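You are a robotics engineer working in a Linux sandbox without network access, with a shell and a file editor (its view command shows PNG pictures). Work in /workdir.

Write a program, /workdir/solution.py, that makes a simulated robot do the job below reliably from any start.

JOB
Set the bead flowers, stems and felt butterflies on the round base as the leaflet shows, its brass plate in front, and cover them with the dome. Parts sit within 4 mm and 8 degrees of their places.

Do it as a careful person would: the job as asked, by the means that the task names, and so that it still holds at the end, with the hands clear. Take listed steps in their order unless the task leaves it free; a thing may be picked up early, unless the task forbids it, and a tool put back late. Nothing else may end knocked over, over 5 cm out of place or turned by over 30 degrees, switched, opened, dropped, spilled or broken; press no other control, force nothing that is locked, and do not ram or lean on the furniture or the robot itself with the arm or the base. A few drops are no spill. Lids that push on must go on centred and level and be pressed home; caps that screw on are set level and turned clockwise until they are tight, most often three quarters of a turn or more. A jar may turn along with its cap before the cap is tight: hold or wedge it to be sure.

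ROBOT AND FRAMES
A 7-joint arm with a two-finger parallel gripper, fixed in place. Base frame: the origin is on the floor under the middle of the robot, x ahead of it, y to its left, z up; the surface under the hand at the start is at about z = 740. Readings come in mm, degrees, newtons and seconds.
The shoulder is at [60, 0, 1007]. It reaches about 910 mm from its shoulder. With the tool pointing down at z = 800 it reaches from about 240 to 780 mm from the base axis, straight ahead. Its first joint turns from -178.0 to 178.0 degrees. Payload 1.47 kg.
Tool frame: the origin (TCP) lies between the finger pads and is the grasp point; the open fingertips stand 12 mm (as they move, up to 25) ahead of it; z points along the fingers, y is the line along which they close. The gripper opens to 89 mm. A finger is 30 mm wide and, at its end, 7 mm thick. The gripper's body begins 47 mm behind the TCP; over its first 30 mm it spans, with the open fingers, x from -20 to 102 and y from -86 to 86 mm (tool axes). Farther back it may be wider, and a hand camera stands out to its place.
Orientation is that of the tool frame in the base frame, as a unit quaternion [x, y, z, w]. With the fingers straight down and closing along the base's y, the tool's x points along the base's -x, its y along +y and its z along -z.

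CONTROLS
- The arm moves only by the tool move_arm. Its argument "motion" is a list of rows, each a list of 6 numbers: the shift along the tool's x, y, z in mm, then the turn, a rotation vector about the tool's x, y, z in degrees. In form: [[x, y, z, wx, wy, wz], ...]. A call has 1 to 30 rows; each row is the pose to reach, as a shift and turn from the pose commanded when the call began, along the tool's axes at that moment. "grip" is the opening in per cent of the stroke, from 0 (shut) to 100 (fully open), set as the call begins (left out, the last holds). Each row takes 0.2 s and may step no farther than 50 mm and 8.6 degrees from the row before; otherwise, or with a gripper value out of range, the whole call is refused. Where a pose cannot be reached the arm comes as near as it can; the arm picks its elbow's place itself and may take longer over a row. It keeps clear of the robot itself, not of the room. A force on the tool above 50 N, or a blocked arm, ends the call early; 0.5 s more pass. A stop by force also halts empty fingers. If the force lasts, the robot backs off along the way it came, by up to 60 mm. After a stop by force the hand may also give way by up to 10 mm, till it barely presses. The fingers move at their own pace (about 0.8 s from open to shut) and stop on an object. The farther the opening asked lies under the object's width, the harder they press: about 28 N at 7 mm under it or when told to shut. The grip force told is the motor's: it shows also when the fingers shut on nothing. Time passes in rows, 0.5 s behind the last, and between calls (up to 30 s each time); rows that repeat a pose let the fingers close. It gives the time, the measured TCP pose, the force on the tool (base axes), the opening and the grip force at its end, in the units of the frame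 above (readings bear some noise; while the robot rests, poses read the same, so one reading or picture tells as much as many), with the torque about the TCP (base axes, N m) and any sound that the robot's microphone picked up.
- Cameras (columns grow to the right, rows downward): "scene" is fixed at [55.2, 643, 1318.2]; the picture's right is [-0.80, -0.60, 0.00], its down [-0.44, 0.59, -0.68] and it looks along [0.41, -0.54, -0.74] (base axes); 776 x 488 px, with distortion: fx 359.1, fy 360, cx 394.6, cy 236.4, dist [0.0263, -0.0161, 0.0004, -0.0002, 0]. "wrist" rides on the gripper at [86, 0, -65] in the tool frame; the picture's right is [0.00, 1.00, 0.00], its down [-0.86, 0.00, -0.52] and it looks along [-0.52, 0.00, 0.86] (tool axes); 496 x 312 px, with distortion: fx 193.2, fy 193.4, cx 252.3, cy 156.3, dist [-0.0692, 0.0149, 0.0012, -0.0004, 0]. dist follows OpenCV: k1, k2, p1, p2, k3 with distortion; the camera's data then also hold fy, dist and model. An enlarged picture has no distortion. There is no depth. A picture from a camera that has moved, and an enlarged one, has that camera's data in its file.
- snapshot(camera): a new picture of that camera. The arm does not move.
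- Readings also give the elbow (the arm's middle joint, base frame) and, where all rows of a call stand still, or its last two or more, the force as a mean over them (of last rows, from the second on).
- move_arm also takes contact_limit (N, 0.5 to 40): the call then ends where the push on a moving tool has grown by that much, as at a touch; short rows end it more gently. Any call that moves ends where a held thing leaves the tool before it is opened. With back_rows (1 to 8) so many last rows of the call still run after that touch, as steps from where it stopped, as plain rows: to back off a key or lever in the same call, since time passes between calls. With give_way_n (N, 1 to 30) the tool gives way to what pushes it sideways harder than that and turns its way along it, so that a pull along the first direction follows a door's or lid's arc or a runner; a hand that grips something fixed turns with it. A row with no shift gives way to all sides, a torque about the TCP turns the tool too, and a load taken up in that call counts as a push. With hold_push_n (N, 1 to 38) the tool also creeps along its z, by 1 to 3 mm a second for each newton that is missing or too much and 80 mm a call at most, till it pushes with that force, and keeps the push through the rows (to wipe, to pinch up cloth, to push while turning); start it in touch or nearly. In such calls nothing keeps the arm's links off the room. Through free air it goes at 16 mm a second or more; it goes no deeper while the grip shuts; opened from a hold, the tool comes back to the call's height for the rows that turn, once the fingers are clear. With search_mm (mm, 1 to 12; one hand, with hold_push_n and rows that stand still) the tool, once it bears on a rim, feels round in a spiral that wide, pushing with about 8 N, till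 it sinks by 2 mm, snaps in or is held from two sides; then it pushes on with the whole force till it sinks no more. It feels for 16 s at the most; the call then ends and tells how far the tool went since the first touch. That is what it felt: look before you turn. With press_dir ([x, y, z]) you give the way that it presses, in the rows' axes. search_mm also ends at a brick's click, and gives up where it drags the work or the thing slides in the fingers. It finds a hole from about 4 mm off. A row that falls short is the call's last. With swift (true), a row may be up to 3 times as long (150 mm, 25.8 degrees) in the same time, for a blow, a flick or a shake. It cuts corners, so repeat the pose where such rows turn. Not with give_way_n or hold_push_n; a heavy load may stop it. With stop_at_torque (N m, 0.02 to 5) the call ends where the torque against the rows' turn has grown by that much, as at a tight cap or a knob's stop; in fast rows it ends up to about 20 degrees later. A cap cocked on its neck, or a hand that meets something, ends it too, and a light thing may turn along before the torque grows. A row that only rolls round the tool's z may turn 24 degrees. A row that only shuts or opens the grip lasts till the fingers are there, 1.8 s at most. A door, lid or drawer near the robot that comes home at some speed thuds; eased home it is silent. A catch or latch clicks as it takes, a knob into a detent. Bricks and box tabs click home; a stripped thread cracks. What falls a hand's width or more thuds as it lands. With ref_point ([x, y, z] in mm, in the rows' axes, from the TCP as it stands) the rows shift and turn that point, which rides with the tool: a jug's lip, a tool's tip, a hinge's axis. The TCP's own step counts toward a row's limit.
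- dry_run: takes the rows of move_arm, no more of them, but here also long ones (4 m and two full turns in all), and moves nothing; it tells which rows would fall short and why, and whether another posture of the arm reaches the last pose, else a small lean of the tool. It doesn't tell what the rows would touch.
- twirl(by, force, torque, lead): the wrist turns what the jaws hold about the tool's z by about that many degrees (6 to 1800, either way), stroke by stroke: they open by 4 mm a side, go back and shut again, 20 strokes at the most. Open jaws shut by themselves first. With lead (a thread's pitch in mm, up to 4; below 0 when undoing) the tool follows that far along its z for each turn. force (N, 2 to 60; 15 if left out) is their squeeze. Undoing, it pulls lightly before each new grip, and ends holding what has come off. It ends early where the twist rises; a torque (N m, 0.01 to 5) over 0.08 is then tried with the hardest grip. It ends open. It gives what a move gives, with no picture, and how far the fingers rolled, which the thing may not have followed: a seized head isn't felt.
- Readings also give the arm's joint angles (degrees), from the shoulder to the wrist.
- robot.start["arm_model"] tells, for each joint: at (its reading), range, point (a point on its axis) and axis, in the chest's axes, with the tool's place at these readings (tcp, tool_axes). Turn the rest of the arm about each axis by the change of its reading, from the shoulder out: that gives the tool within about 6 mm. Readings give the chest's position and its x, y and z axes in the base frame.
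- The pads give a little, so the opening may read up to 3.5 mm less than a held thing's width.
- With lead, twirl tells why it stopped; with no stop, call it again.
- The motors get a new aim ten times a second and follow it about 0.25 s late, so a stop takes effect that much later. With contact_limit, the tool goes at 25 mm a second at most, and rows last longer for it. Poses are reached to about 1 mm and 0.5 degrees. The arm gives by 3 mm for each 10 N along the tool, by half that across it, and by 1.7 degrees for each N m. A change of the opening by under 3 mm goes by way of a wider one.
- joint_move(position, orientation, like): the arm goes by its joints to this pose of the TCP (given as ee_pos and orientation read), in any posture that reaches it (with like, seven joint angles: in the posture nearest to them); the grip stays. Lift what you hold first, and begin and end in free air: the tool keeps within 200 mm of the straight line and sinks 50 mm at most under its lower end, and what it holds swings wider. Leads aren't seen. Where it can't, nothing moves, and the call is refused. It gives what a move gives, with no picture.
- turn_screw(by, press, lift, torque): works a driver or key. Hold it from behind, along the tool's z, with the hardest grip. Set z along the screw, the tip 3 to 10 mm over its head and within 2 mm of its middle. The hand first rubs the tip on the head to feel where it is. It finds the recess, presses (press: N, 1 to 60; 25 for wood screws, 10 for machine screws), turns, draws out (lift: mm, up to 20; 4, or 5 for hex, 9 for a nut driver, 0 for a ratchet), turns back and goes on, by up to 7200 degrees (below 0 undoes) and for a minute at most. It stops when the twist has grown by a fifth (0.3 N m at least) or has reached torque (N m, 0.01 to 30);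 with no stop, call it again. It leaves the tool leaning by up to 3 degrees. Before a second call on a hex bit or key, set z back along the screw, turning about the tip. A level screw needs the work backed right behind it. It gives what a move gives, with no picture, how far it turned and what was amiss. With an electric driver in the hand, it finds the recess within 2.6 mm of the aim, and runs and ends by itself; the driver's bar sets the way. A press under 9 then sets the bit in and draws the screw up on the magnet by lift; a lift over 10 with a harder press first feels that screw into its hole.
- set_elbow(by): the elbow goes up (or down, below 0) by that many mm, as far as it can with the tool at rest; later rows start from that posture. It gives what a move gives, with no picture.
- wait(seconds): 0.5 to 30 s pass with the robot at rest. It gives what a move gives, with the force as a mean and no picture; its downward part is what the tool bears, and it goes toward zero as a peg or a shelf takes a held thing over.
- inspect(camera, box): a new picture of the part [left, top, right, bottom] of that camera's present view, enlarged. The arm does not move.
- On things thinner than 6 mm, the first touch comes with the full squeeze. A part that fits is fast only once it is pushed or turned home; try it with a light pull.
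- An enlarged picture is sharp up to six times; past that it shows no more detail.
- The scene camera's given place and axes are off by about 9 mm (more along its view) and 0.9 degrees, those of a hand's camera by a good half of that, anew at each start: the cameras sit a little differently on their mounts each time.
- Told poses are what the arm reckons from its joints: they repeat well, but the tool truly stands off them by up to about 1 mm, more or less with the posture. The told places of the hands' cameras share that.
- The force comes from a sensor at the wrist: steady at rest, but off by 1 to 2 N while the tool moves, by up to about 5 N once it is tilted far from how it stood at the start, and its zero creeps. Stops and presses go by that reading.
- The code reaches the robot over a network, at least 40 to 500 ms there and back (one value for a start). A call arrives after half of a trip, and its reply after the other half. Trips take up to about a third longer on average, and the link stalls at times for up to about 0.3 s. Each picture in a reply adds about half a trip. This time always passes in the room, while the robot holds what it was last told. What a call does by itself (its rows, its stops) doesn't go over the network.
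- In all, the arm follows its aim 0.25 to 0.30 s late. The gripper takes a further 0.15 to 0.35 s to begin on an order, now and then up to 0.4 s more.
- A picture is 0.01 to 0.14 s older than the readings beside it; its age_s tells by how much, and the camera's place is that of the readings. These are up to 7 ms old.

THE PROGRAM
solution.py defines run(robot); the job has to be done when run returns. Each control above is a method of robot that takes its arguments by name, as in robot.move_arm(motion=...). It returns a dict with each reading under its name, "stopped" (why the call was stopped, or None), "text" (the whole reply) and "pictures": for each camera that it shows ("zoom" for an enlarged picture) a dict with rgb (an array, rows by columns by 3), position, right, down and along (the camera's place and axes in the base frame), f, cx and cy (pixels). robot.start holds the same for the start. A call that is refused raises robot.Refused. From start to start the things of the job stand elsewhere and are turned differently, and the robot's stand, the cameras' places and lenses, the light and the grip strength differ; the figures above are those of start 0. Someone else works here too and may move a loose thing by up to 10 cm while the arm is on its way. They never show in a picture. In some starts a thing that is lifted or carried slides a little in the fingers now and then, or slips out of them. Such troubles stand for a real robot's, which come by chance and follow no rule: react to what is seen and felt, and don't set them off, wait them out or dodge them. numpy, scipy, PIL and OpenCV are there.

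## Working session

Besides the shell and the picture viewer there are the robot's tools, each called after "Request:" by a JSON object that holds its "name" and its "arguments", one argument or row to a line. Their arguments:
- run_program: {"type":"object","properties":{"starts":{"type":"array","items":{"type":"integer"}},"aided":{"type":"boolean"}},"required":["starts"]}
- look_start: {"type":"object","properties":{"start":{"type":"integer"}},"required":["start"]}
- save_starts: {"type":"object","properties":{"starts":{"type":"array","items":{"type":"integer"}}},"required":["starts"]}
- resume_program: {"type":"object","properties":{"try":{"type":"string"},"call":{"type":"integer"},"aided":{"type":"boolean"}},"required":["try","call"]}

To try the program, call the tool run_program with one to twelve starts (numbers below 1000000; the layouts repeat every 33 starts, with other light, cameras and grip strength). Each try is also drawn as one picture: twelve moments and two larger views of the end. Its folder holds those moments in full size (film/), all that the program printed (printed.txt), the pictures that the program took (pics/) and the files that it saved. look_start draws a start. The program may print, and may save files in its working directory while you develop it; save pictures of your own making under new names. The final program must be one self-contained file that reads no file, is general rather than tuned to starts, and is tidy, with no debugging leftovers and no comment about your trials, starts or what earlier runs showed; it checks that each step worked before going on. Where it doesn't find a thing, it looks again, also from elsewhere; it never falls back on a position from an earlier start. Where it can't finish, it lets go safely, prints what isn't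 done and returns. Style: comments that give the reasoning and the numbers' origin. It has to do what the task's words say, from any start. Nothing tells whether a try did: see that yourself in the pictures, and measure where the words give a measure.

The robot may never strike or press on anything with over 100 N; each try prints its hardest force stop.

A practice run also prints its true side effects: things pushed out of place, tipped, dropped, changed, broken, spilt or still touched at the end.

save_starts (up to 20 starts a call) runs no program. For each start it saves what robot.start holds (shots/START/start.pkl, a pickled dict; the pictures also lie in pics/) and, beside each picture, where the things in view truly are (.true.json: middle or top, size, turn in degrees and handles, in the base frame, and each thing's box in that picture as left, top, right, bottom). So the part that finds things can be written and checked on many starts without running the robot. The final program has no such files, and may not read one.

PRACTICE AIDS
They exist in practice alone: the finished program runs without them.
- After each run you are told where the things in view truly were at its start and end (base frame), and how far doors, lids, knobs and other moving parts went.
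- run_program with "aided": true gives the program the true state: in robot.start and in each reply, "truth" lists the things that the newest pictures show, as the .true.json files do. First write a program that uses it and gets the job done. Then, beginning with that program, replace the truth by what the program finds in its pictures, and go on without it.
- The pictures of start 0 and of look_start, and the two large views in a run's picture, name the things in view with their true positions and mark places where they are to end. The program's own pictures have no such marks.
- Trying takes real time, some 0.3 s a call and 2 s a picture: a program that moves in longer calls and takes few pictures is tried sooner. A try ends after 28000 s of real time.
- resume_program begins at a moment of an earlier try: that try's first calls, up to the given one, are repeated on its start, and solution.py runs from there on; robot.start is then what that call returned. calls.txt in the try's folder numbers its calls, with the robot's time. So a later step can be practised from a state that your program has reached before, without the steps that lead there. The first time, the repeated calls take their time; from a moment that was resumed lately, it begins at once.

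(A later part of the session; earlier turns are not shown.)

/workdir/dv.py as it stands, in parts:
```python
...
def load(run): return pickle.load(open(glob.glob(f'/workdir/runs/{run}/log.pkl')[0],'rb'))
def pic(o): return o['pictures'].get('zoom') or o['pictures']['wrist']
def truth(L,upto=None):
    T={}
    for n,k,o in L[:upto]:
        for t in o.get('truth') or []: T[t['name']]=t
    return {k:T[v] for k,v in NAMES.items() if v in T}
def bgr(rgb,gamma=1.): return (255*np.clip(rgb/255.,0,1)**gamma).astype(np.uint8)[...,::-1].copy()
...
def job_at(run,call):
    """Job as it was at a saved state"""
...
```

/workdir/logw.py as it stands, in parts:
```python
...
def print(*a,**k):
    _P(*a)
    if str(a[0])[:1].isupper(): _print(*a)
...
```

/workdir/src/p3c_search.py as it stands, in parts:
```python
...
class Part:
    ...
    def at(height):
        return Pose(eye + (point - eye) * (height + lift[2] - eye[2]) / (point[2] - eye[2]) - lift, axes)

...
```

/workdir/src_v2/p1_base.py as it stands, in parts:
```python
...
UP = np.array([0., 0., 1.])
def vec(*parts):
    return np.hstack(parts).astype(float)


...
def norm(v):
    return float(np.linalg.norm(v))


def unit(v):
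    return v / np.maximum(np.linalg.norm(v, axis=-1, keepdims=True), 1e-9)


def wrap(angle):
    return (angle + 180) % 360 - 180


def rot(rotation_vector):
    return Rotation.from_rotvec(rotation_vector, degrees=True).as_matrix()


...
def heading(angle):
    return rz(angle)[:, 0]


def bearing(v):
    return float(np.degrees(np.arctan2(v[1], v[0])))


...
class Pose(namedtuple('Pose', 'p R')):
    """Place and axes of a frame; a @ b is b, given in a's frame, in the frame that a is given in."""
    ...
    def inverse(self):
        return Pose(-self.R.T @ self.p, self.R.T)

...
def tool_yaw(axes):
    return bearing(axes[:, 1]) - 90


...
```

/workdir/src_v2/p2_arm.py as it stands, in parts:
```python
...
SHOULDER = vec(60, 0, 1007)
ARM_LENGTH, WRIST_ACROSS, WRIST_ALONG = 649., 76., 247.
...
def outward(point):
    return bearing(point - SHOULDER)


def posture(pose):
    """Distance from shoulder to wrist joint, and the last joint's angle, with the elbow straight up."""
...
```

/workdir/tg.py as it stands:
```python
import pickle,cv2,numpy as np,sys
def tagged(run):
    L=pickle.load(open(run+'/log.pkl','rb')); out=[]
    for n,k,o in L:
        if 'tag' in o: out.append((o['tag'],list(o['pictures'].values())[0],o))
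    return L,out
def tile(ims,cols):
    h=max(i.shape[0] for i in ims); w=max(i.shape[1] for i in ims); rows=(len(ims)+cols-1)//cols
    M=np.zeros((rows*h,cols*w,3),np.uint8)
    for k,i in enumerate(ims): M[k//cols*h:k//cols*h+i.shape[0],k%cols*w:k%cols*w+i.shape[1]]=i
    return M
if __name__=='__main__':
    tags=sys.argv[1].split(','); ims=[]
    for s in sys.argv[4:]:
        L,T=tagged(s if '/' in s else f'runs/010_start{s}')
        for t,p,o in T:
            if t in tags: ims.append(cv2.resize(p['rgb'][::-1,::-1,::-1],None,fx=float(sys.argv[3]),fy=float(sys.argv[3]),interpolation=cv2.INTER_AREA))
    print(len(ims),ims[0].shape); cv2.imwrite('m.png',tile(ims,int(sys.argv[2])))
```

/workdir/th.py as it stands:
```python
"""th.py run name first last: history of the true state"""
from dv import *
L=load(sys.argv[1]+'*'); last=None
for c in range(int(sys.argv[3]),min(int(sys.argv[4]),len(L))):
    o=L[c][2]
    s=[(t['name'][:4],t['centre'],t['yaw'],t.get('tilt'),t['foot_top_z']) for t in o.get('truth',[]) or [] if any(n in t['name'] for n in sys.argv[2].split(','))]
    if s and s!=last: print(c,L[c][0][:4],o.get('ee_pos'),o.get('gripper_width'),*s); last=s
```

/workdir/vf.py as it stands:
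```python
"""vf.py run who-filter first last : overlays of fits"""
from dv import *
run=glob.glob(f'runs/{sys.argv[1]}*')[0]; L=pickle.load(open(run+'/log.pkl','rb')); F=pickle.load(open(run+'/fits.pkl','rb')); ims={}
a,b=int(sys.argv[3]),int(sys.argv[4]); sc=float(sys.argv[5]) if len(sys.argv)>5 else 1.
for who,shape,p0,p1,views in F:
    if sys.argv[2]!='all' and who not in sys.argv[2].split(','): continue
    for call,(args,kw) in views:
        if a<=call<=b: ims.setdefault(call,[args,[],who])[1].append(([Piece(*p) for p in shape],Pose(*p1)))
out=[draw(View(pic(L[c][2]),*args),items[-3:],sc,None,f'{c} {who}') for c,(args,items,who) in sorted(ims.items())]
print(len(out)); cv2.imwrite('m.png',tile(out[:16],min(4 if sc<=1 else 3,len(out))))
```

```bash
cd /workdir && cat > t30.py <<'E'
from dv import *
for run,call in (('019_start36',291),('019_start46',317)):
    j,L,F=job_at(run,call)
    T=truth(L,call+1)
    print(run,'tcp',L[call][2]['ee_pos'],'board',j.board.p.round(),round(j.board.yaw),'base',j.base.p.round())
    for k,t in T.items(): print('  ',k,t['centre'],t.get('tilt'),t['yaw'],t['foot_top_z'],'board frame',j.board.inverse().at(vec(t['centre'])).round())
    print('  tcp in board',j.board.inverse().at(vec(L[call][2]['ee_pos'])).round(), 'yaw rel', round(wrap(tool_yaw(j.arm.pose.R)-j.board.yaw)))
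    ims=[]
    for c in range(call-5,call+1):
        if L[c][0] in('inspect','snapshot'): ims.append(cv2.resize(bgr(pic(L[c][2])['rgb'].astype(float)),None,fx=1.5,fy=1.5))
    cv2.imwrite(f'm_{run[-2:]}.png',np.hstack(ims))
E
python t30.py; ls runs/019_start36 runs/019_start36/pics | head -30
```

```text
019_start36 tcp [345.9, 413.1, 788.0] board [414. 309. 750.] -45 base [448. 343. 780.]
   red [411.0, 306.0, 780.0] 0 -119.0 [764.0, 795.0] board frame [ 0. -4. 30.]
   yellow [439.0, 403.0, 780.0] 0 31.0 [764.0, 795.0] board frame [-48.  84.  30.]
   pink [509.0, 333.0, 780.0] 0 -151.0 [764.0, 795.0] board frame [51. 84. 30.]
   short [462.0, 305.0, 790.0] 0 -16.0 [764.0, 816.0] board frame [37. 31. 40.]
   medium [337.0, 408.0, 756.0] 86 -55.0 [743.0, 768.0] board frame [-124.   16.    6.]
   long [240.0, 347.0, 800.0] 0 -45.0 [750.0, 850.0] board frame [-150.  -95.   50.]
   orange [283.0, 587.0, 781.0] 0 -45.0 [764.0, 798.0] board frame [-289.  105.   31.]
   blue [251.0, 470.0, 781.0] 0 -45.0 [764.0, 798.0] board frame [-229.   -0.   31.]
   purple [364.0, 506.0, 781.0] 0 -45.0 [764.0, 798.0] board frame [-174.  105.   31.]
   dome [622.0, 177.0, 831.0] 0 -45.0 [750.0, 911.0] board frame [241.  53.  81.]
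   base [449.0, 343.0, 765.0] 0 -45.0 [750.0, 780.0] board frame [ 1. 49. 15.]
   board [414.0, 308.0, 757.0] 0 -45.0 [740.0, 775.0] board frame [ 1. -1.  7.]
  tcp in board [-122.   26.   38.] yaw rel -103
019_start46 tcp [257.9, 517.6, 790.3] board [449. 414. 750.] -45 base [484. 449. 780.]
   red [447.0, 411.0, 780.0] 0 -45.0 [764.0, 795.0] board frame [ 1. -4. 30.]
   yellow [473.0, 509.0, 780.0] 0 -62.0 [764.0, 795.0] board frame [-50.  84.  30.]
   pink [544.0, 438.0, 780.0] 0 13.0 [764.0, 795.0] board frame [50. 84. 30.]
   short [497.0, 411.0, 790.0] 0 -16.0 [764.0, 816.0] board frame [36. 31. 40.]
   medium [250.0, 520.0, 756.0] 86 -95.0 [744.0, 767.0] board frame [-216.  -66.    6.]
   long [276.0, 453.0, 800.0] 0 -45.0 [750.0, 850.0] board frame [-150.  -95.   50.]
   orange [318.0, 693.0, 781.0] 0 -45.0 [764.0, 798.0] board frame [-290.  104.   31.]
   blue [286.0, 576.0, 781.0] 0 -45.0 [764.0, 798.0] board frame [-230.   -1.   31.]
   purple [400.0, 612.0, 781.0] 0 -45.0 [764.0, 798.0] board frame [-174.  105.   31.]
   dome [658.0, 283.0, 831.0] 0 -45.0 [750.0, 911.0] board frame [241.  54.  81.]
   base [484.0, 449.0, 765.0] 0 -45.0 [750.0, 780.0] board frame [ 0. 49. 15.]
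   board [449.0, 414.0, 757.0] 0 -45.0 [740.0, 775.0] board frame [ 0. -1.  7.]
  tcp in board [-208.  -62.   40.] yaw rel -153
runs/019_start36:
calls.txt
film
film.png
fits.pkl
log.pkl
pics
printed.txt
solution.py
states.pkl
trace.txt

runs/019_start36/pics:
000_scene.json
000_scene.png
000_wrist.json
000_wrist.png
003_wrist.json
003_wrist.png
004_zoom.json
004_zoom.png
007_zoom.json
007_zoom.png
010_zoom.json
010_zoom.png
014_zoom.json
014_zoom.png
017_zoom.json
017_zoom.png
019_zoom.json
```

```bash
cd /workdir && grep -E "^DROP|^plan|^grip|^put down|^Trouble|^examine|^nudge|^elsew|^unseen|^cand" runs/019_start44/trace.txt | cut -c1-140 | sed -n '/stem/,$p' | grep -v flower | head -90
```

```text
examine the short stem [0.7 0.7] [236.3 561.9 748.7] 0.7 -0.7
plan the short stem 2.0
grip the short stem 13.4 yaw -180 lean 0 own 0 [ 0.  0. 20.]
DROP the short stem at [352. 527. 891.] board [-103.  -38.  141.]
Trouble: a move ended early (the held thing left the tool)
unseen the short stem 0.19
candidate the short stem [352.6 528.5 749.6] 78
examine the short stem [0.86 0.98] [352.3 529.7 749.9] 81.5 146.4
plan the short stem inf
nudge the short stem [-26. -97.   0.] 1.0 -195 0
examine the short stem [0.97 0.93] [329.4 522.2 750.8] 82.3 113.4
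plan the short stem inf
grip the short stem 13.4 yaw -157 lean 0 own -82 [10.5  0.  22. ]
put down the short stem [457. 372. 754.] 87
examine the short stem [0.85 0.91] [457.2 371.5 750.7] 82.2 -96.9
plan the short stem inf
grip the short stem 13.4 yaw -187 lean 0 own 82 [-10.5   0.   22. ]
put down the short stem [457. 372. 754.] 86
examine the short stem [0.82 0.86] [457.1 372.8 751.1] 82.6 -96.2
plan the short stem inf
grip the short stem 13.4 yaw -7 lean 0 own -83 [-10.5   0.   22. ]
put down the short stem [421. 399. 754.] 87
examine the short stem [0.86 0.95] [420.5 398.9 751.6] 81.3 23.9
plan the short stem 6.64
grip the short stem 13.4 yaw -66 lean -54 own 27 [-10.5  -0.   22. ]
examine the short stem [0.7 0.7] [495.2 481.1 763.6] 1.1 89.0
examine the medium stem [0.88 0.77] [196.8 600.5 748.2] 0.2 1.0
plan the medium stem 1.63
grip the medium stem 13.4 yaw -90 lean 0 own 0 [-0.  0. 20.]
DROP the medium stem at [362. 555. 878.] board [-116.  -10.  128.]
Trouble: a move ended early (the held thing left the tool)
unseen the medium stem 0.18
candidate the medium stem [362.4 556.  749.9] 1
examine the medium stem [0.72 0.7 ] [362.5 553.5 748.6] 2.1 -1.0
plan the medium stem 1.8
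grip the medium stem 13.4 yaw -240 lean 0 own 2 [ 0.  0. 20.]
examine the medium stem [0.87 0.83] [445.9 532.3 763. ] 0.3 -30.3
examine the long stem [0.78 0.89] [274.7 523.5 750.1] 0.2 -1.3
plan the long stem 1.63
grip the long stem 13.4 yaw -150 lean 0 own 0 [ 0. -0. 20.]
DROP the long stem at [368. 525. 958.] board [-90. -28. 208.]
Trouble: a move ended early (the held thing left the tool)
unseen the long stem 0.2
candidate the long stem [511.  576.6 799.4] 87
elsewhere the long stem 0.33 [486.  586.9 798.3] 87
elsewhere the long stem 0.51 [449.1 521.1 764. ] 3
examine the long stem [0.47 0.08] [464.6 446.4 830.5] 95.1 -167.6
candidate the long stem [507.4 574.7 783.4] 87
elsewhere the long stem 0.56 [444.3 519.7 763.9] 2
unseen the long stem 0.08
candidate the long stem [449.7 535.8 787. ] 89
unseen the long stem 0.21
candidate the long stem [458.2 568.4 764.1] 84
elsewhere the long stem 0.33 [469.4 488.1 813.9] 86
elsewhere the long stem 0.42 [462.6 547.1 763.9] 1
examine the long stem [0.4  0.03] [519.1 576.8 819.4] 89.8 -58.9
candidate the long stem [366.9 518.  755.4] 89
examine the long stem [0.77 0.75] [365.4 519.1 751.3] 87.1 9.7
plan the long stem inf
grip the long stem 13.4 yaw -260 lean 0 own -87 [-10.5  -0.   22. ]
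put down the long stem [478. 358. 753.] 87
examine the long stem [0.82 0.78] [477.4 358.1 751.4] 87.1 -110.1
plan the long stem inf
grip the long stem 13.4 yaw -200 lean 0 own 87 [-10.5  -0.   22. ]
put down the long stem [478. 358. 753.] 87
examine the long stem [0.77 0.81] [478.6 358.5 752.2] 87.3 -110.7
plan the long stem 6.54
grip the long stem 13.4 yaw -200 lean -60 own 27 [-10.5   0.   22. ]
examine the long stem [0.84 0.81] [499.5 535.2 764.4] 2.7 165.7
grip the long stem 13.4 yaw -135 lean 0 own 3 [ 0. -0. 20.]
examine the long stem [0.82 0.9 ] [498.5 535.  764. ] 2.4 166.6
grip the long stem 13.4 yaw -90 lean 0 own 2 [ 0.  0. 20.]
examine the long stem [0.87 0.92] [498.6 534.4 763.3] 0.9 166.1
examine the orange butterfly [0.82 0.84] [317.7 763.4 761.4] 0.6 -44.7
plan the orange butterfly 8.57
grip the orange butterfly 61.5 yaw 45 lean 34 own 33 [-7.  0. 13.]
DROP the orange butterfly at [355. 717. 901.] board [-234.  100.  151.]
Trouble: a move ended early (the held thing left the tool)
elsewhere the orange butterfly 0.74 [374.3 759.2 756.1] 55
examine the orange butterfly [0.8  0.48] [376.  760.4 754.8] 56.4 -11.8
plan the orange butterfly inf
Trouble: the hand has no room to take the orange butterfly
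examine the orange butterfly [0.55 0.82] [376.4 761.7 752.8] 54.3 -10.5
plan the orange butterfly inf
Trouble: the hand has no room to take the orange butterfly
examine the orange butterfly [0.82 0.55] [376.6 762.  752.8] 54.1 -10.4
plan the orange butterfly inf
Trouble: the hand has no room to take the orange butterfly
examine the orange butterfly [0.48 0.81] [376.2 760.8 754.4] 55.9 -11.5
plan the orange butterfly inf
```

```bash
cd /workdir && grep -E "^DROP|^plan|^grip|^put down|^Trouble|^examine|^nudge|^elsew|^unseen|^cand" runs/019_start47/trace.txt | cut -c1-140 | sed -n '/stem/,$p' | grep -v flower | uniq | head -90
```

```text
examine the short stem [0.71 0.96] [205.2 470.4 749.9] 0.2 -1.3
plan the short stem 1.7
grip the short stem 13.4 yaw -30 lean 0 own 0 [-0. -0. 20.]
DROP the short stem at [205. 470. 870.] board [-213.  -83.  120.]
Trouble: a move ended early (the held thing left the tool)
examine the short stem [0.98 0.68] [205.8 473.6 750.7] 79.7 135.7
plan the short stem inf
grip the short stem 13.4 yaw -134 lean 0 own -80 [ 0.  0. 20.]
put down the short stem [388. 256. 756.] 88
examine the short stem [0.94 0.92] [387.1 254.7 756.2] 87.6 16.5
plan the short stem 6.66
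grip the short stem 13.4 yaw -74 lean -60 own 28 [-10.5   0.   22. ]
examine the short stem [0.71 0.67] [406.  336.8 765.2] 0.8 90.5
examine the medium stem [0.85 0.75] [162.3 494.8 749.9] 0.2 1.3
plan the medium stem 1.64
grip the medium stem 13.4 yaw -30 lean 0 own 0 [-0.  0. 20.]
DROP the medium stem at [190. 480. 887.] board [-230.  -87.  137.]
Trouble: a move ended early (the held thing left the tool)
elsewhere the medium stem 0.64 [267.9 546.1 787.2] 88
elsewhere the medium stem 0.58 [192.  479.2 752.5] 85
examine the medium stem [0.94 0.79] [192.8 478.9 752. ] 64.3 132.5
plan the medium stem inf
grip the medium stem 13.4 yaw 45 lean 0 own 64 [-10.5  -0.   22. ]
put down the medium stem [408. 555. 754.] 86
examine the medium stem [0.87 0.92] [411.4 557.7 752.6] 86.0 39.6
plan the medium stem inf
grip the medium stem 13.4 yaw -47 lean 0 own 86 [ 0. -0. 20.]
put down the medium stem [369. 259. 754.] 86
examine the medium stem [0.78 0.91] [368.9 258.5 752.6] 86.2 39.5
plan the medium stem inf
grip the medium stem 13.4 yaw -47 lean 0 own 86 [-10.5   0.   22. ]
put down the medium stem [410. 556. 754.] 86
examine the medium stem [0.95 0.97] [408.7 555.7 752.3] 85.9 39.4
plan the medium stem inf
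grip the medium stem 13.4 yaw -227 lean 0 own -86 [ 0.  0. 20.]
put down the medium stem [567. 395. 754.] 86
examine the medium stem [0.91 0.89] [567.5 395.4 752.3] 85.4 -140.6
plan the medium stem 6.85
grip the medium stem 13.4 yaw -227 lean -42 own 43 [-10.5  -0.   22. ]
examine the medium stem [0.91 0.89] [355.1 388.3 765.1] 0.1 -163.6
examine the long stem [0.9  0.83] [240.3 417.2 750.5] 0.3 2.8
plan the long stem 1.66
grip the long stem 13.4 yaw -15 lean 0 own 0 [ 0.  0. 20.]
DROP the long stem at [240. 417. 903.] board [-150.  -96.  153.]
Trouble: a move ended early (the held thing left the tool)
examine the long stem [0.85 0.87] [240.3 417.1 751. ] 0.7 3.0
plan the long stem 1.68
grip the long stem 13.4 yaw -90 lean 0 own 0 [ 0. -0. 20.]
examine the long stem [0.92 0.93] [408.7 391.1 765.7] 0.1 -14.4
examine the orange butterfly [0.86 0.88] [283. 658. 763.] 0.6 -44.7
plan the orange butterfly 4.74
grip the orange butterfly 61.5 yaw 45 lean 22 own 21 [-7.  0. 13.]
DROP the orange butterfly at [311. 605. 917.] board [-233.   88.  167.]
Trouble: a move ended early (the held thing left the tool)
elsewhere the orange butterfly 0.48 [331.8 667.7 755. ] 50
examine the orange butterfly [0.58 0.4 ] [335.1 667.6 755.4] 51.6 -90.3
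plan the orange butterfly inf
grip the orange butterfly 46.8 yaw -86 lean 0 own -51 [ 6.   0.  14.1]
Trouble: the orange butterfly is not between the fingers
examine the orange butterfly [0.54 0.45] [335.2 667.8 754.9] 51.6 -91.5
plan the orange butterfly inf
grip the orange butterfly 46.8 yaw -87 lean 0 own -51 [-0.   0.  14.1]
Trouble: the orange butterfly is not between the fingers
examine the orange butterfly [0.57 0.43] [335.1 668.2 755. ] 52.2 -93.6
plan the orange butterfly inf
grip the orange butterfly 46.8 yaw -268 lean 1 own 52 [-0.   0.  14.1]
Trouble: the fingers shut to 20.4 mm on the orange butterfly, which is 46.8 mm wide
examine the orange butterfly [0.45 0.35] [346.6 665.2 755. ] 44.4 -116.4
plan the orange butterfly inf
grip the orange butterfly 46.8 yaw -111 lean -19 own -62 [ 0.   0.  14.1]
Trouble: the orange butterfly is not between the fingers
examine the orange butterfly [0.53 0.31] [345.5 664.3 755.5] 52.8 -135.5
plan the orange butterfly inf
Trouble: the hand has no room to take the orange butterfly
examine the orange butterfly [0.32 0.61] [345.5 664.7 755.3] 51.9 -142.9
plan the orange butterfly inf
Trouble: the hand has no room to take the orange butterfly
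examine the blue butterfly [0.85 0.88] [251.7 541.8 763.7] 8.9 -46.5
plan the blue butterfly 3.84
grip the blue butterfly 61.5 yaw 44 lean 28 own 19 [-7.  0. 13.]
DROP the blue butterfly at [330. 437. 893.] board [-101.  -18.  143.]
Trouble: a move ended early (the held thing left the tool)
unseen the blue butterfly 0.19
candidate the blue butterfly [350.6 484.3 757.4] 56
examine the blue butterfly [0.68 0.8 ] [350.3 484.7 754.7] 53.9 -0.7
plan the blue butterfly inf
grip the blue butterfly 46.8 yaw 2 lean -6 own -60 [-6.   0.  14.1]
put down the blue butterfly [201. 591. 751.] 0
Trouble: a move ended early (it fell short)
put down the blue butterfly [201. 591. 751.] 0
```

```bash
cd /workdir && grep -n -E "orange|pic" runs/019_start47/trace.txt | sed -n '/elsewhere the orange/,$p' | head -24 | cut -c1-150; grep -n -A14 "put down the blue butterfly" runs/019_start47/trace.txt | head -40 | cut -c1-250
```

```text
691:elsewhere the orange butterfly 0.48 [331.8 667.7 755. ] 50
693:  [485] pic
698:  [490] pic
699:examine the orange butterfly [0.58 0.4 ] [335.1 667.6 755.4] 51.6 -90.3
700:plan the orange butterfly inf
701:grip the orange butterfly 46.8 yaw -86 lean 0 own -51 [ 6.   0.  14.1]
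707:  [496] pic
708:beside the orange butterfly 0.02 [-0.02 -0.   -0.  ] 51.6
709:Trouble: the orange butterfly is not between the fingers
713:== set_part the orange butterfly after call 498
717:  [502] pic
722:  [507] pic
723:examine the orange butterfly [0.54 0.45] [335.2 667.8 754.9] 51.6 -91.5
724:plan the orange butterfly inf
725:grip the orange butterfly 46.8 yaw -87 lean 0 own -51 [-0.   0.  14.1]
730:  [512] pic
731:beside the orange butterfly 0.02 [ 0.04  0.04 -0.06] 51.7
732:Trouble: the orange butterfly is not between the fingers
736:== set_part the orange butterfly after call 514
740:  [518] pic
745:  [523] pic
746:examine the orange butterfly [0.57 0.43] [335.1 668.2 755. ] 52.2 -93.6
747:plan the orange butterfly inf
748:grip the orange butterfly 46.8 yaw -268 lean 1 own 52 [-0.   0.  14.1]
860:put down the blue butterfly [201. 591. 751.] 0
861-  [600] move 2 t=1215.4 p=[336.8, 479.6, 854.8] F=[0.5, 0.1, -0.5] w=46.8 j=[83, 25, -28, 106, 25, 53, -141] 
862-  [601] move 19 t=1219.9 p=[250.7, 534.1, 854.4] F=[0.4, 0.6, -0.8] w=46.8 j=[97, 18, -25, 126, 70, 14, -82] 
863-  [602] move 19 t=1224.2 p=[170.7, 585.9, 854.5] F=[-1.1, 0.5, -0.7] w=46.8 j=[107, 81, -28, 31, 149, -78, -77] 
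864-  [603] wait 0 t=1225.4 p=[170.6, 586.1, 854.8] F=[-1.2, 0.6, -0.8] w=46.8 j=[107, 81, -28, 31, 149, -77, -77] seconds=0.5 
865-Trouble: a move ended early (it fell short)
866-== recover  after call 603
867-  [604] move 1 t=1226.3 p=[170.6, 586.1, 854.7] F=[-1.1, 0.4, -0.8] w=46.8 j=[107, 81, -28, 31, 149, -77, -77] grip=0.0 
868-  [605] move 20 t=1227.4 p=[170.7, 585.6, 854.3] F=[-1.4, 0.9, -0.5] w=46.8 j=[106, 83, -28, 26, 148, -80, -78] 
869-  [606] wait 0 t=1228.6 p=[170.6, 585.8, 854.7] F=[-1.3, 0.8, -0.6] w=46.8 j=[106, 83, -28, 26, 148, -80, -78] seconds=0.5 
870:put down the blue butterfly [201. 591. 751.] 0
871-  [607] move 20 t=1231.5 p=[170.5, 585.8, 854.6] F=[-1.1, 0.6, -0.6] w=46.8 j=[106, 83, -28, 26, 148, -80, -78] 
872-  [608] wait 0 t=1232.7 p=[169.6, 585.3, 853.9] F=[-1.0, 0.7, -0.7] w=46.8 j=[105, 84, -27, 24, 148, -81, -78] seconds=0.5 
873-Trouble in getting clear: a move ended early (it fell short)
874-== recover  after call 608
875-  [609] move 1 t=1233.6 p=[169.7, 585.3, 854.0] F=[-1.0, 0.8, -0.6] w=46.8 j=[105, 84, -27, 24, 148, -81, -78] grip=0.0 
876-  [610] move 20 t=1234.7 p=[169.7, 585.3, 854.0] F=[-1.0, 0.7, -0.7] w=46.8 j=[105, 84, -27, 24, 148, -81, -78] 
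877-  [611] wait 0 t=1235.9 p=[169.7, 585.3, 854.0] F=[-1.0, 0.7, -0.7] w=46.8 j=[105, 84, -27, 24, 148, -81, -78] seconds=0.5 
878:put down the blue butterfly [201. 591. 751.] 0
879-  [612] move 20 t=1238.9 p=[169.6, 584.2, 855.1] F=[-1.0, 0.7, -0.6] w=46.8 j=[105, 84, -27, 24, 148, -81, -78] 
880-  [613] wait 0 t=1240.0 p=[169.6, 584.2, 855.0] F=[-1.1, 0.9, -0.5] w=46.8 j=[105, 84, -27, 24, 148, -81, -78] seconds=0.5 
881-Trouble in getting clear: a move ended early (it fell short)
882-== recover  after call 613
883-  [614] move 1 t=1240.9 p=[169.6, 584.3, 855.0] F=[-1.1, 0.8, -0.7] w=46.8 j=[105, 84, -27, 24, 148, -81, -78] grip=0.0 
884-  [615] move 20 t=1242.0 p=[169.6, 584.3, 855.0] F=[-1.1, 0.9, -0.6] w=46.8 j=[105, 84, -27, 24, 148, -81, -78] 
885-  [616] wait 0 t=1243.2 p=[169.6, 584.3, 855.0] F=[-1.2, 0.9, -0.5] w=46.8 j=[105, 84, -27, 24, 148, -81, -78] seconds=0.5 
886:put down the blue butterfly [201. 591. 751.] 0
887-  [617] move 20 t=1246.2 p=[169.9, 583.7, 855.3] F=[-1.1, 0.7, -0.7] w=46.8 j=[105, 84, -26, 24, 148, -81, -78] 
888-  [618] wait 0 t=1247.3 p=[170.0, 583.7, 855.3] F=[-1.3, 0.9, -0.7] w=46.8 j=[105, 84, -26, 24, 148, -81, -78] seconds=0.5 
889-Trouble in getting clear: a move ended early (it fell short)
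890-== set_part the blue butterfly after call 618
891:put down the blue butterfly [201. 591. 751.] 0
892-  [619] move 20 t=1250.3 p=[169.9, 583.7, 855.3] F=[-1.3, 0.9, -0.7] w=46.8 j=[105, 84, -26, 24, 148, -81, -78] 
893-  [620] wait 0 t=1251.6 p=[169.9, 583.7, 855.3] F=[-1.3, 0.9, -0.7] w=46.8 j=[105, 84, -26, 24, 148, -81, -78] seconds=0.5 
894-Trouble: a move ended early (it fell short)
895-== recover  after call 620
896-  [621] move 1 t=1252.5 p=[169.9, 583.7, 855.3] F=[-1.2, 1.0, -0.6] w=46.8 j=[105, 84, -26, 24, 148, -81, -78] grip=0.0 
897-  [622] move 20 t=1253.6 p=[169.7, 582.8, 855.3] F=[-1.1, 0.8, -0.6] w=46.8 j=[105, 84, -26, 24, 148, -82, -77] 
898-  [623] wait 0 t=1254.8 p=[169.8, 582.8, 855.3] F=[-1.2, 0.9, -0.6] w=46.8 j=[105, 84, -26, 24, 148, -82, -77] seconds=0.5 
899:put down the blue butterfly [201. 591. 751.] 0
```

```bash
cd /workdir && python th.py 019_start47 orange 478 530 | cut -c1-200; python vf.py 019_start47 fit_examine,fit_take_hold,fit_rethink 485 531 1.0
```

```text
478 move [310.3, 605.4, 917.0] 0.0 ('oran', [333.0, 681.0, 764.0], 27.0, 59, [723.0, 805.0])
527 move [325.7, 676.2, 802.9] 20.4 ('oran', [342.0, 677.0, 765.0], 19.0, 53, [731.0, 799.0])
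528 move [325.7, 676.2, 802.9] 26.8 ('oran', [344.0, 677.0, 765.0], 19.0, 53, [728.0, 801.0])
529 move [325.9, 676.3, 843.8] 26.8 ('oran', [347.0, 679.0, 764.0], 17.0, 59, [723.0, 805.0])
10
```

View /workdir/m.png

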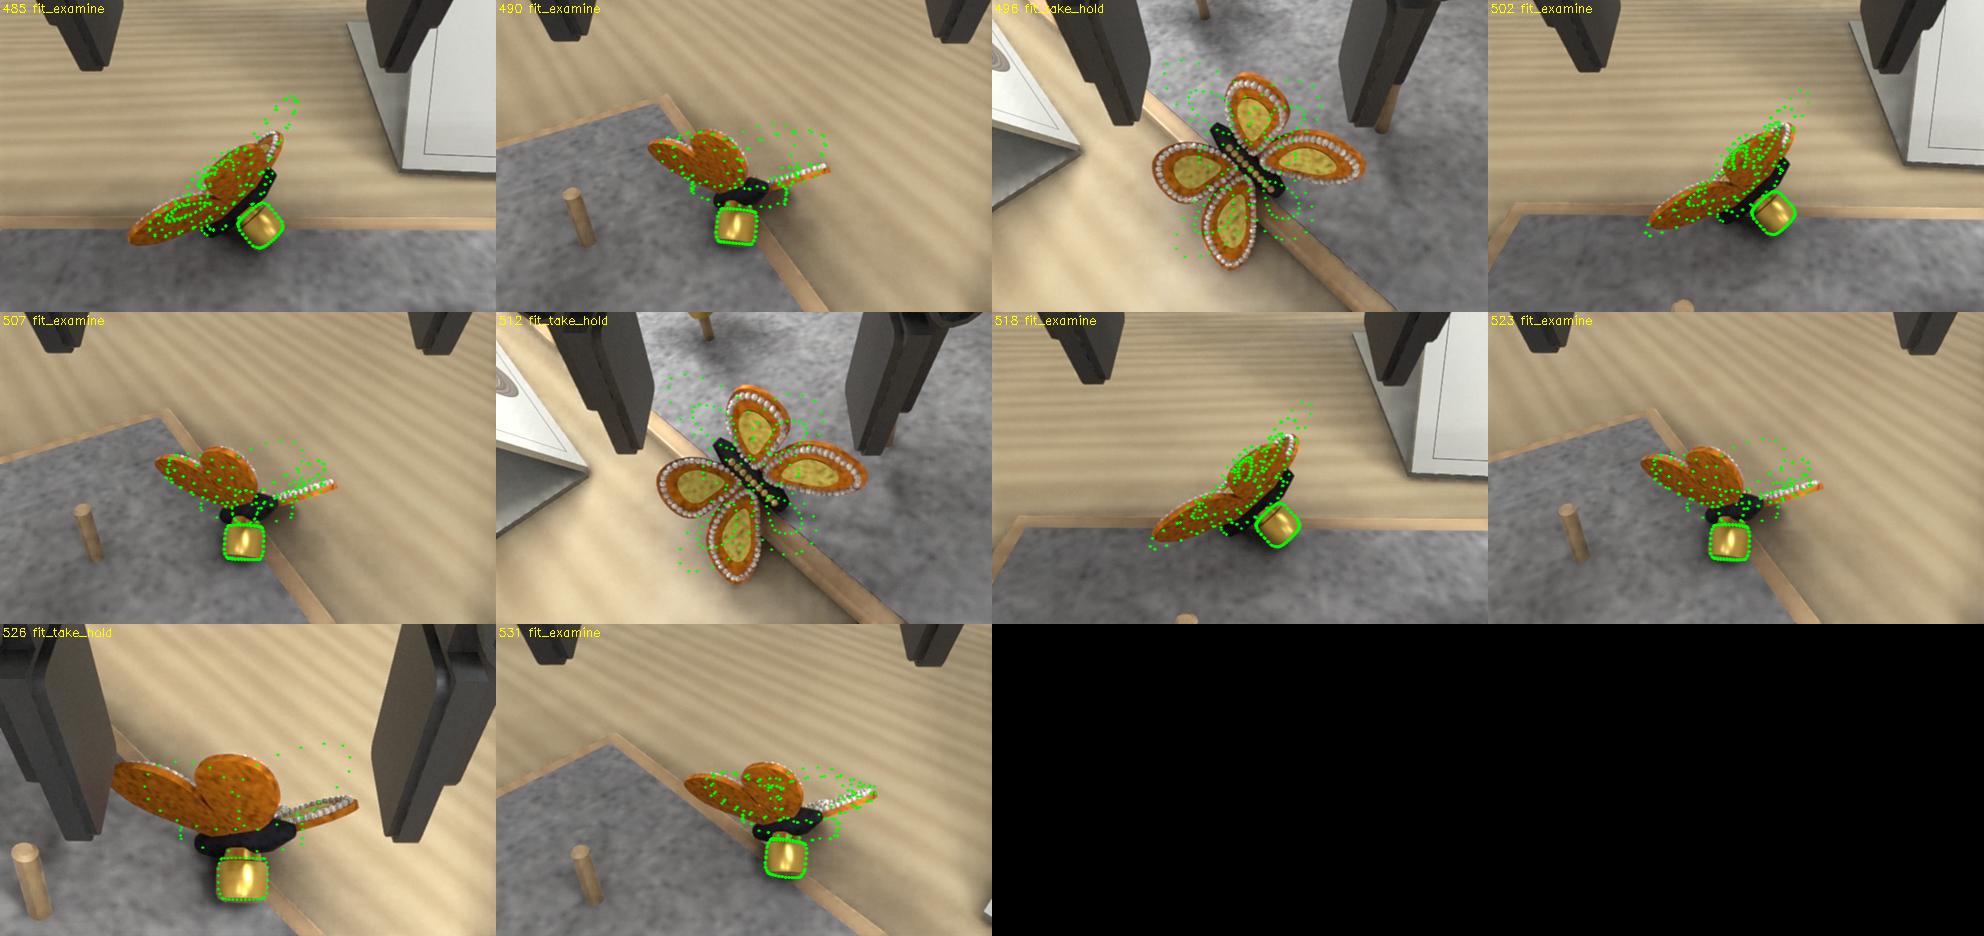

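```bash
cd /workdir && cat > t31.py <<'E'
from dv import *
import re
rows=[]
for r in sorted(glob.glob('runs/019*'))+sorted(glob.glob('runs/018*')):
    L=pickle.load(open(r+'/log.pkl','rb'))
    for n,k,o in L:
        if 'ee_pos' in o and 'joint angles' in o: rows.append((o['ee_pos'],o['orientation'],o['joint angles']))
    am=L[0][2]['arm_model']
pickle.dump((rows,am),open('arm.pkl','wb'))
print(len(rows)); print(am)
E
python t31.py
```

```text
5840
{'at': [97.99, -24.65, -62.13, 112.55, -21.89, 80.38, -137.95], 'range': [[-175.0, 175.0], [-116.0, 118.0], [-175.0, 175.0], [-3.0, 181.0], [-175.0, 175.0], [-95.0, 178.0], [-175.0, 175.0]], 'point': [[60.0, 0.0, 0.0], [60.0, 0.0, 0.0], [77.0, -121.0, 266.3], [119.8, -92.5, 276.5], [398.9, 120.3, 289.7], [398.9, 120.3, 289.7], [455.1, 171.2, 192.6]], 'axis': [[0.0, 0.0, 1.0], [-0.9903, -0.139, 0.0], [0.058, -0.413, 0.9089], [-0.5746, 0.7307, 0.3687], [0.7317, 0.6604, -0.1685], [-0.6698, 0.7425, 0.0013], [-0.0019, 0.0, -1.0]], 'slides': [False, False, False, False, False, False, False], 'tcp': [454.9, 171.2, 42.8], 'tool_axes': [[-1.0, 0.0, 0.0019], [0.0, 1.0, 0.0], [-0.0019, 0.0, -1.0]]}
```

```bash
cd /workdir && cat > t32.py <<'E'
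from dv import *
rows,am=pickle.load(open('arm.pkl','rb'))
X=[]
for p,q,j in rows:
    pose=Pose(vec(p),Rotation.from_quat(q).as_matrix())
    R=np.eye(3); t=np.zeros(3); pts=[]; axs=[]
    for a,pt,at,jj in zip(am['axis'],am['point'],am['at'],j):
        a=R@unit(vec(a)); pt=R@vec(pt)+t; pts.append(pt); axs.append(a); Q=rot(a*(jj-at)); R=Q@R; t=Q@(t-pt)+pt
    fore=axs[4]; wrist=pts[4]+vec(0,0,1007)
    along=pose.R[:,2]; flange=pose.p-WRIST_ALONG*along-SHOULDER
    D,roll=posture(pose); w=wrist-SHOULDER
    X.append((D,norm(w),np.degrees(np.arcsin(fore[2])),np.degrees(np.arcsin(flange[2]/norm(flange))),j[5],j[2],norm(flange),wrap(bearing(fore)-bearing(flange)),wrap(roll-j[6]),j[3]))
X=np.array(X); ok=(np.abs(X[:,7])<15)&(X[:,4]>0)
print(len(X),ok.sum())
for lo in range(200,660,40):
    m=ok&(X[:,0]>=lo)&(X[:,0]<lo+40)
    if m.sum(): print(lo,m.sum(),'true D-D',np.percentile(X[m,1]-X[m,0],[5,50,95]).round(),'pitch-elev',np.percentile(X[m,2]-X[m,3],[5,50,95]).round(),'roll err',np.percentile(X[m,8],[5,50,95]).round())
print('j6 hist',np.histogram(X[:,4],np.arange(-100,181,20)))
print('side',np.percentile(X[:,7],[1,5,25,50,75,95,99]).round())
E
python t32.py
```

```text
5840 4451
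200 1 true D-D [7. 7. 7.] pitch-elev [-71. -71. -71.] roll err [16. 16. 16.]
240 20 true D-D [ 0.  5. 68.] pitch-elev [-67. -66. -58.] roll err [-61.  -0.  76.]
280 66 true D-D [-0.  7. 43.] pitch-elev [-69. -64. -59.] roll err [-49.  -1.  43.]
320 199 true D-D [-0.  1. 26.] pitch-elev [-68. -62. -55.] roll err [-19.  -0.  30.]
360 338 true D-D [-0.  0.  8.] pitch-elev [-61. -58. -56.] roll err [-18.  -0.  11.]
400 636 true D-D [-0.  1. 12.] pitch-elev [-59. -55. -52.] roll err [-20.  -1.  13.]
440 566 true D-D [-0.  0.  6.] pitch-elev [-55. -51. -48.] roll err [-14.  -3.  13.]
480 619 true D-D [-1.  0.  3.] pitch-elev [-50. -46. -42.] roll err [-13.  -2.  11.]
520 510 true D-D [-1.  0.  7.] pitch-elev [-44. -41. -37.] roll err [-15.  -2.   8.]
560 818 true D-D [-0.  2.  4.] pitch-elev [-38. -32. -31.] roll err [-13.  -6.   7.]
600 558 true D-D [-1.  0.  3.] pitch-elev [-30. -21. -15.] roll err [-15.  -0.  12.]
640 120 true D-D [-19. -19. -19.] pitch-elev [-22. -22. -22.] roll err [41. 41. 41.]
j6 hist (array([ 220,    6,    0,    0,    0,  160,  881, 2183, 1643,  355,   60,
        332,    0,    0]), array([-100,  -80,  -60,  -40,  -20,    0,   20,   40,   60,   80,  100,
        120,  140,  160,  180]))
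side [-26. -16.  -3.   2.   9.  23.  33.]
```

```bash
cd /workdir && cat > t33.py <<'E'
from dv import *
rows,am=pickle.load(open('arm.pkl','rb'))
def post2(pose,n=2):
    along = pose.R[:, 2]
    flange = pose.p - WRIST_ALONG * along - SHOULDER
    wrist = flange - WRIST_ACROSS*unit(flange*[1,1,0])
    for _ in range(n):
        pitch = np.arcsin(wrist[2]/norm(wrist)) - np.arccos(min(norm(wrist)/ARM_LENGTH,1)) - .09
        forearm = np.cos(pitch)*unit(wrist*[1,1,0]) + np.sin(pitch)*UP
        across = unit(forearm - (forearm@along)*along)
        wrist = flange - WRIST_ACROSS*across
    return norm(wrist), -bearing([across @ pose.R[:, 0], across @ pose.R[:, 1]]), np.degrees(np.arccos(forearm@along))
X=[]
for p,q,j in rows:
    if j[5]<0: continue
    pose=Pose(vec(p),Rotation.from_quat(q).as_matrix())
    a=posture(pose); b=post2(pose); c=post2(pose,1)
    X.append((wrap(a[1]-j[6]),wrap(b[1]-j[6]),wrap(c[1]-j[6]),b[2]-j[5],c[2]-j[5],a[0]-b[0],a[0]-c[0],j[5],pose.R[:, 2] @ heading(outward(pose.p)),c[2]))
X=np.array(X)
for i,n in enumerate('roll_old roll_2 roll_1 bend2 bend1 dD2 dD1'.split()): print(n,np.percentile(X[:,i],[1,5,25,50,75,95,99]).round())
m=X[:,7]<25; print(m.sum()); print(X[m][::6].round(1))
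E
python t33.py
```

```text
roll_old [-39. -28. -11.  -4.   4.  31.  41.]
roll_2 [-34. -25. -10.  -3.   2.  17.  31.]
roll_1 [-35. -24. -10.  -3.   1.  13.  26.]
bend2 [-23. -10.   0.   2.   4.  12.  15.]
bend1 [-21.  -9.   1.   2.   4.  19.  21.]
dD2 [-19.  -4.  -0.  -0.   0.   1.  14.]
dD1 [-42.  -8.  -0.  -0.   0.   1.  21.]
273
[[-13.6 -26.5 -35.8  15.9  17.2  -7.6 -15.3  19.9   0.4  37.1]
 [-11.8 -27.4 -38.6  17.3  18.4  -9.3 -19.   17.4   0.4  35.8]
 [-12.2  -1.8   3.6  -0.1   3.4  -3.8  -6.9  20.1   0.3  23.5]
 [ -8.9   4.3  11.3   1.4   4.1  -4.7  -9.   15.6   0.3  19.7]
 [  7.2  13.1  15.8   5.2   7.6  -1.5  -2.5  22.4   0.3  30. ]
 [-20.7 -23.2 -24.4  -1.1   3.6  -0.3  -0.5  22.5   0.4  26.1]
 [-31.2 -33.1 -33.8  -4.4   0.1  -0.1  -0.2  17.1   0.4  17.2]
 [ 23.7  18.9  17.   -1.1   2.5  -0.6  -1.   15.3   0.4  17.8]
 [ 17.8  17.3  17.1  -0.7   3.6  -0.   -0.   24.9   0.4  28.5]
 [-39.8 -22.1   6.5  -0.2   0.9  -6.6 -31.   10.9   0.4  11.8]
 [-23.2 -11.1  -5.   -1.4   2.2  -4.2  -7.8  16.9   0.4  19.1]
 [ 12.3   1.9  -3.9  -1.6   2.8  -3.5  -6.9  17.5   0.3  20.3]
 [ 49.7  24.  -28.6   1.9   6.3 -16.5 -77.6   8.4   0.5  14.7]
 [  1.9   0.9   0.5  -0.8   2.9  -0.   -0.   16.2   0.3  19.1]
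 [-21.2  -7.9   6.3  -1.3   2.3  -3.8 -12.9   7.4   0.3   9.7]
 [-43.7 -17.9  18.4   1.    4.  -16.2 -56.8  12.8   0.5  16.8]
 [-34.9 -11.5  13.3   0.7   4.2 -15.1 -41.7  13.8   0.5  18. ]
 [-68.5 -22.    1.1  18.9  30.1 -33.4 -56.2  20.    0.7  50.1]
 [-38.1 -64.9 -84.5  16.8  17.5 -17.3 -38.   12.    0.3  29.5]
 [ -6.7 -16.8 -21.8   5.4   8.   -3.2  -5.6  14.2   0.4  22.2]
 [ -7.8 -19.2 -25.2   5.5   7.9  -3.6  -6.7  12.6   0.4  20.5]
 [ 15.6  15.5  15.5   0.4   2.4  -0.   -0.   23.1   0.2  25.5]
 [ 58.8  38.4 -21.6   7.1  10.6 -10.2 -66.9   6.7   0.6  17.3]
 [-10.4 -10.3 -10.3   2.1   5.8  -0.   -0.   22.5   0.4  28.3]
 [-10.6 -10.   -9.8   2.    5.6  -0.   -0.   23.4   0.4  29. ]
 [  4.1  18.3  27.1   7.6  10.3  -6.7 -13.   12.3   0.4  22.6]
 [ -1.3   2.5   4.3   1.5   5.9  -0.8  -1.2  21.5   0.4  27.4]
 [ 30.1  32.8  33.8  -3.4   0.4  -0.3  -0.4  23.2   0.4  23.6]
 [ -9.5  -5.4  -3.6   1.6   5.   -0.9  -1.4  24.3   0.3  29.3]
 [ -9.8  -4.3  -1.9   1.7   5.4  -1.3  -2.1  20.3   0.4  25.7]
 [-10.7  -4.7  -2.1   1.7   5.4  -1.5  -2.4  19.5   0.4  24.9]
 [ 50.5  10.9 -21.9   1.7   5.5 -30.8 -69.9  24.3   0.4  29.8]
 [-17.  -20.1 -21.2   0.7   4.2  -0.3  -0.5  20.3   0.3  24.5]
 [  2.2   3.1   3.5   1.9   6.   -0.   -0.1  20.7   0.4  26.7]
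 [  0.9   1.3   1.5   1.9   6.   -0.   -0.   18.6   0.4  24.6]
 [ -0.5   0.8   1.4   1.9   6.3  -0.1  -0.2  21.4   0.4  27.7]
 [ -0.5   1.5   2.2   1.9   6.2  -0.1  -0.2  17.    0.4  23.2]
 [ -4.3   0.1   2.    4.2   6.6  -0.8  -1.2  21.4   0.4  28. ]
 [-14.3 -13.5 -13.1   1.9   4.7  -0.   -0.1  24.9   0.4  29.6]
 [ -8.7  -5.2  -3.8  -0.2   4.9  -0.3  -0.5   8.7   0.4  13.6]
 [-11.1  -6.9  -5.2  -0.5   4.7  -0.4  -0.7   7.4   0.4  12.1]
 [-17.6 -12.2  -4.5  -0.5   4.4  -0.6  -2.8   2.6   0.4   7. ]
 [-14.2 -15.9 -16.5   0.9   4.8  -0.1  -0.2  19.3   0.4  24.1]
 [ -9.9 -10.8 -11.2   1.6   5.7  -0.1  -0.1  24.5   0.4  30.2]
 [ -9.7   7.1  20.8   8.7  15.1 -16.5 -32.9  21.    0.5  36.1]
 [-17.9 -21.  -22.2   0.6   4.4  -0.3  -0.5  16.7   0.4  21.1]]
```

```bash
cd /workdir && for d in runs/017*; do echo "$d $(grep -E '^  \[[0-9]+\] move' $d/trace.txt | sed -E 's/.*p=(\[[^]]*\]).* j=\[([^]]*)\].*/\2, \1/' | awk -F', ' '{print $6, "j5="$5, "j3="$3, $8,$9,$10}' | sort -n | head -3 | tr '\n' '|')"; done; grep -h "^cal" runs/017*/trace.txt | cut -d']' -f2
```

```text
runs/017_start0 20 j5=-35 j3=40 [467.3 380.9 848.5]|20 j5=-35 j3=40 [467.6 381.0 847.9]|20 j5=-35 j3=40 [467.6 381.0 848.0]|
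runs/017_start10 19 j5=13 j3=153 [298.5 582.6 806.0]|19 j5=13 j3=153 [298.5 582.6 806.2]|19 j5=13 j3=154 [298.4 582.8 806.0]|
runs/017_start11 6 j5=-30 j3=10 [501.9 485.1 845.1]|6 j5=-30 j3=10 [501.9 485.1 845.1]|6 j5=-30 j3=10 [501.9 485.1 845.1]|
runs/017_start12 9 j5=-42 j3=17 [501.5 485.6 845.1]|9 j5=-42 j3=17 [501.5 485.6 845.1]|9 j5=-42 j3=17 [501.5 485.6 845.1]|
runs/017_start13 23 j5=-22 j3=26 [503.6 416.2 847.3]|23 j5=-22 j3=26 [503.7 416.2 847.2]|23 j5=-22 j3=26 [503.7 416.2 847.2]|
runs/017_start14 21 j5=-58 j3=84 [399.6 314.1 848.1]|21 j5=-58 j3=84 [399.6 314.1 848.2]|22 j5=-58 j3=84 [399.8 314.1 848.2]|
runs/017_start15 20 j5=38 j3=-31 [440.2 511.6 804.3]|20 j5=38 j3=-31 [440.4 511.3 803.8]|21 j5=37 j3=-32 [440.7 512.2 803.3]|
runs/017_start2 21 j5=-42 j3=30 [537.5 450.9 853.0]|21 j5=-43 j3=30 [537.6 450.8 847.4]|21 j5=-43 j3=30 [538.4 451.3 847.4]|
runs/017_start4 21 j5=-36 j3=40 [416.9 427.8 848.4]|21 j5=-36 j3=40 [416.9 428.8 848.6]|21 j5=-36 j3=40 [416.9 428.8 848.6]|
runs/017_start6 18 j5=-33 j3=57 [431.7 345.9 853.1]|18 j5=-36 j3=54 [433.0 346.7 847.5]|18 j5=-36 j3=54 [433.0 346.7 847.5]|
runs/017_start7 24 j5=-34 j3=37 [538.4 380.7 846.4]|24 j5=-34 j3=37 [538.5 380.7 846.6]|24 j5=-34 j3=37 [538.5 380.7 846.6]|
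runs/017_start9 13 j5=-30 j3=14 [434.1 486.2 843.9]|14 j5=-29 j3=14 [433.0 487.0 851.4]|14 j5=-30 j3=14 [434.2 486.1 845.1]|
 [449.07 413.53 780.69
 [376.71 413.7  780.23
 [484.17 519.59 780.95
 [484.08 519.75 780.79
 [484.36 449.41 780.23
 [393.63 374.96 780.74
 [518.93 343.38 780.5 
 [518.45 484.32 781.54
 [398.8  459.85 781.03
 [413.4  378.47 781.05
 [519.55 413.72 780.44
 [414.8  519.12 780.27
```

```bash
cd /workdir && for s in 35 46; do echo "--- $s"; grep -E "^DROP|^plan|^grip|^put down|^Trouble|^examine|^nudge|^elsew|^unseen|^cand|^beside" runs/019_start$s/trace.txt | cut -c1-140 | grep -E "$( [ $s = 35 ] && echo short || echo long ) stem" | uniq | head -40; done
```

```text
--- 35
examine the short stem [0.71 0.73] [271.7 526.3 750.1] 0.6 2.0
plan the short stem 1.91
grip the short stem 13.4 yaw -180 lean 0 own -1 [ 0. -0. 20.]
beside the short stem 0.8 [-0.    0.07 -0.26] 0.4
DROP the short stem at [282. 523. 892.] board [-196.  -92.  142.]
examine the short stem [0.99 0.87] [290.1 524.5 751.4] 80.7 -176.1
plan the short stem inf
nudge the short stem [-71.  71.   0.] 2.6 45 -15
unseen the short stem 0.33
candidate the short stem [303.9 538.2 755.1] 87
examine the short stem [0.92 0.85] [303.6 537.4 752.2] 81.1 -116.8
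plan the short stem inf
Trouble: the hand has no room to take the short stem
examine the short stem [0.92 0.83] [304.1 537.5 752.5] 80.6 -116.8
plan the short stem inf
Trouble: the hand has no room to take the short stem
examine the short stem [0.93 0.84] [303.9 537.7 752.5] 80.6 -116.7
plan the short stem inf
Trouble: the hand has no room to take the short stem
examine the short stem [0.92 0.83] [304.1 537.5 752.5] 81.0 -116.4
plan the short stem inf
Trouble: the hand has no room to take the short stem
examine the short stem [0.92 0.85] [303.9 537.3 752. ] 81.0 -116.5
plan the short stem inf
Trouble: the hand has no room to take the short stem
examine the short stem [0.93 0.85] [303.9 537.4 752.3] 80.8 -116.4
plan the short stem inf
Trouble: the hand has no room to take the short stem
--- 46
examine the long stem [0.89 0.9 ] [275.7 452.9 751.3] 0.1 3.3
plan the long stem 1.63
grip the long stem 13.4 yaw -120 lean 0 own 0 [ 0.  0. 20.]
beside the long stem 0.87 [ 0.09 -0.1  -0.4 ] 0.1
DROP the long stem at [388. 459. 900.] board [-75. -12. 150.]
unseen the long stem 0.22
candidate the long stem [306.1 492.9 772.5] 89
examine the long stem [0.53 0.66] [297.  492.5 759.1] 89.1 79.6
plan the long stem inf
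grip the long stem 13.4 yaw -10 lean 0 own 89 [-10.5  -0.   22. ]
beside the long stem 0.63 [-1.97 -1.98 -6.  ] 91.5
Trouble: the fingers shut to 5.9 mm on the long stem, which is 13.4 mm wide
examine the long stem [0.44 0.37] [305.9 490.6 756. ] 92.6 79.1
plan the long stem inf
Trouble: the hand has no room to take the long stem
examine the long stem [0.25 0.37] [307.3 490.5 756.6] 92.7 78.8
candidate the long stem [305.4 493.2 771.3] 89
examine the long stem [0.52 0.68] [297.1 493.3 759.1] 88.9 80.6
plan the long stem inf
grip the long stem 13.4 yaw -190 lean 0 own -89 [10.5  0.  22. ]
beside the long stem 0.4 [-1.33 -0.84 -2.7 ] 89.4
Trouble: the fingers shut to 0.0 mm on the long stem, which is 13.4 mm wide
examine the long stem [0.57 0.59] [295.7 492.6 757.6] 93.6 79.3
plan the long stem inf
Trouble: the hand has no room to take the long stem
examine the long stem [0.63 0.27] [296.6 492.1 758.6] 94.5 79.7
plan the long stem inf
Trouble: the hand has no room to take the long stem
examine the long stem [0.54 0.6 ] [296.  492.7 757.3] 93.8 78.9
plan the long stem inf
Trouble: the hand has no room to take the long stem
```

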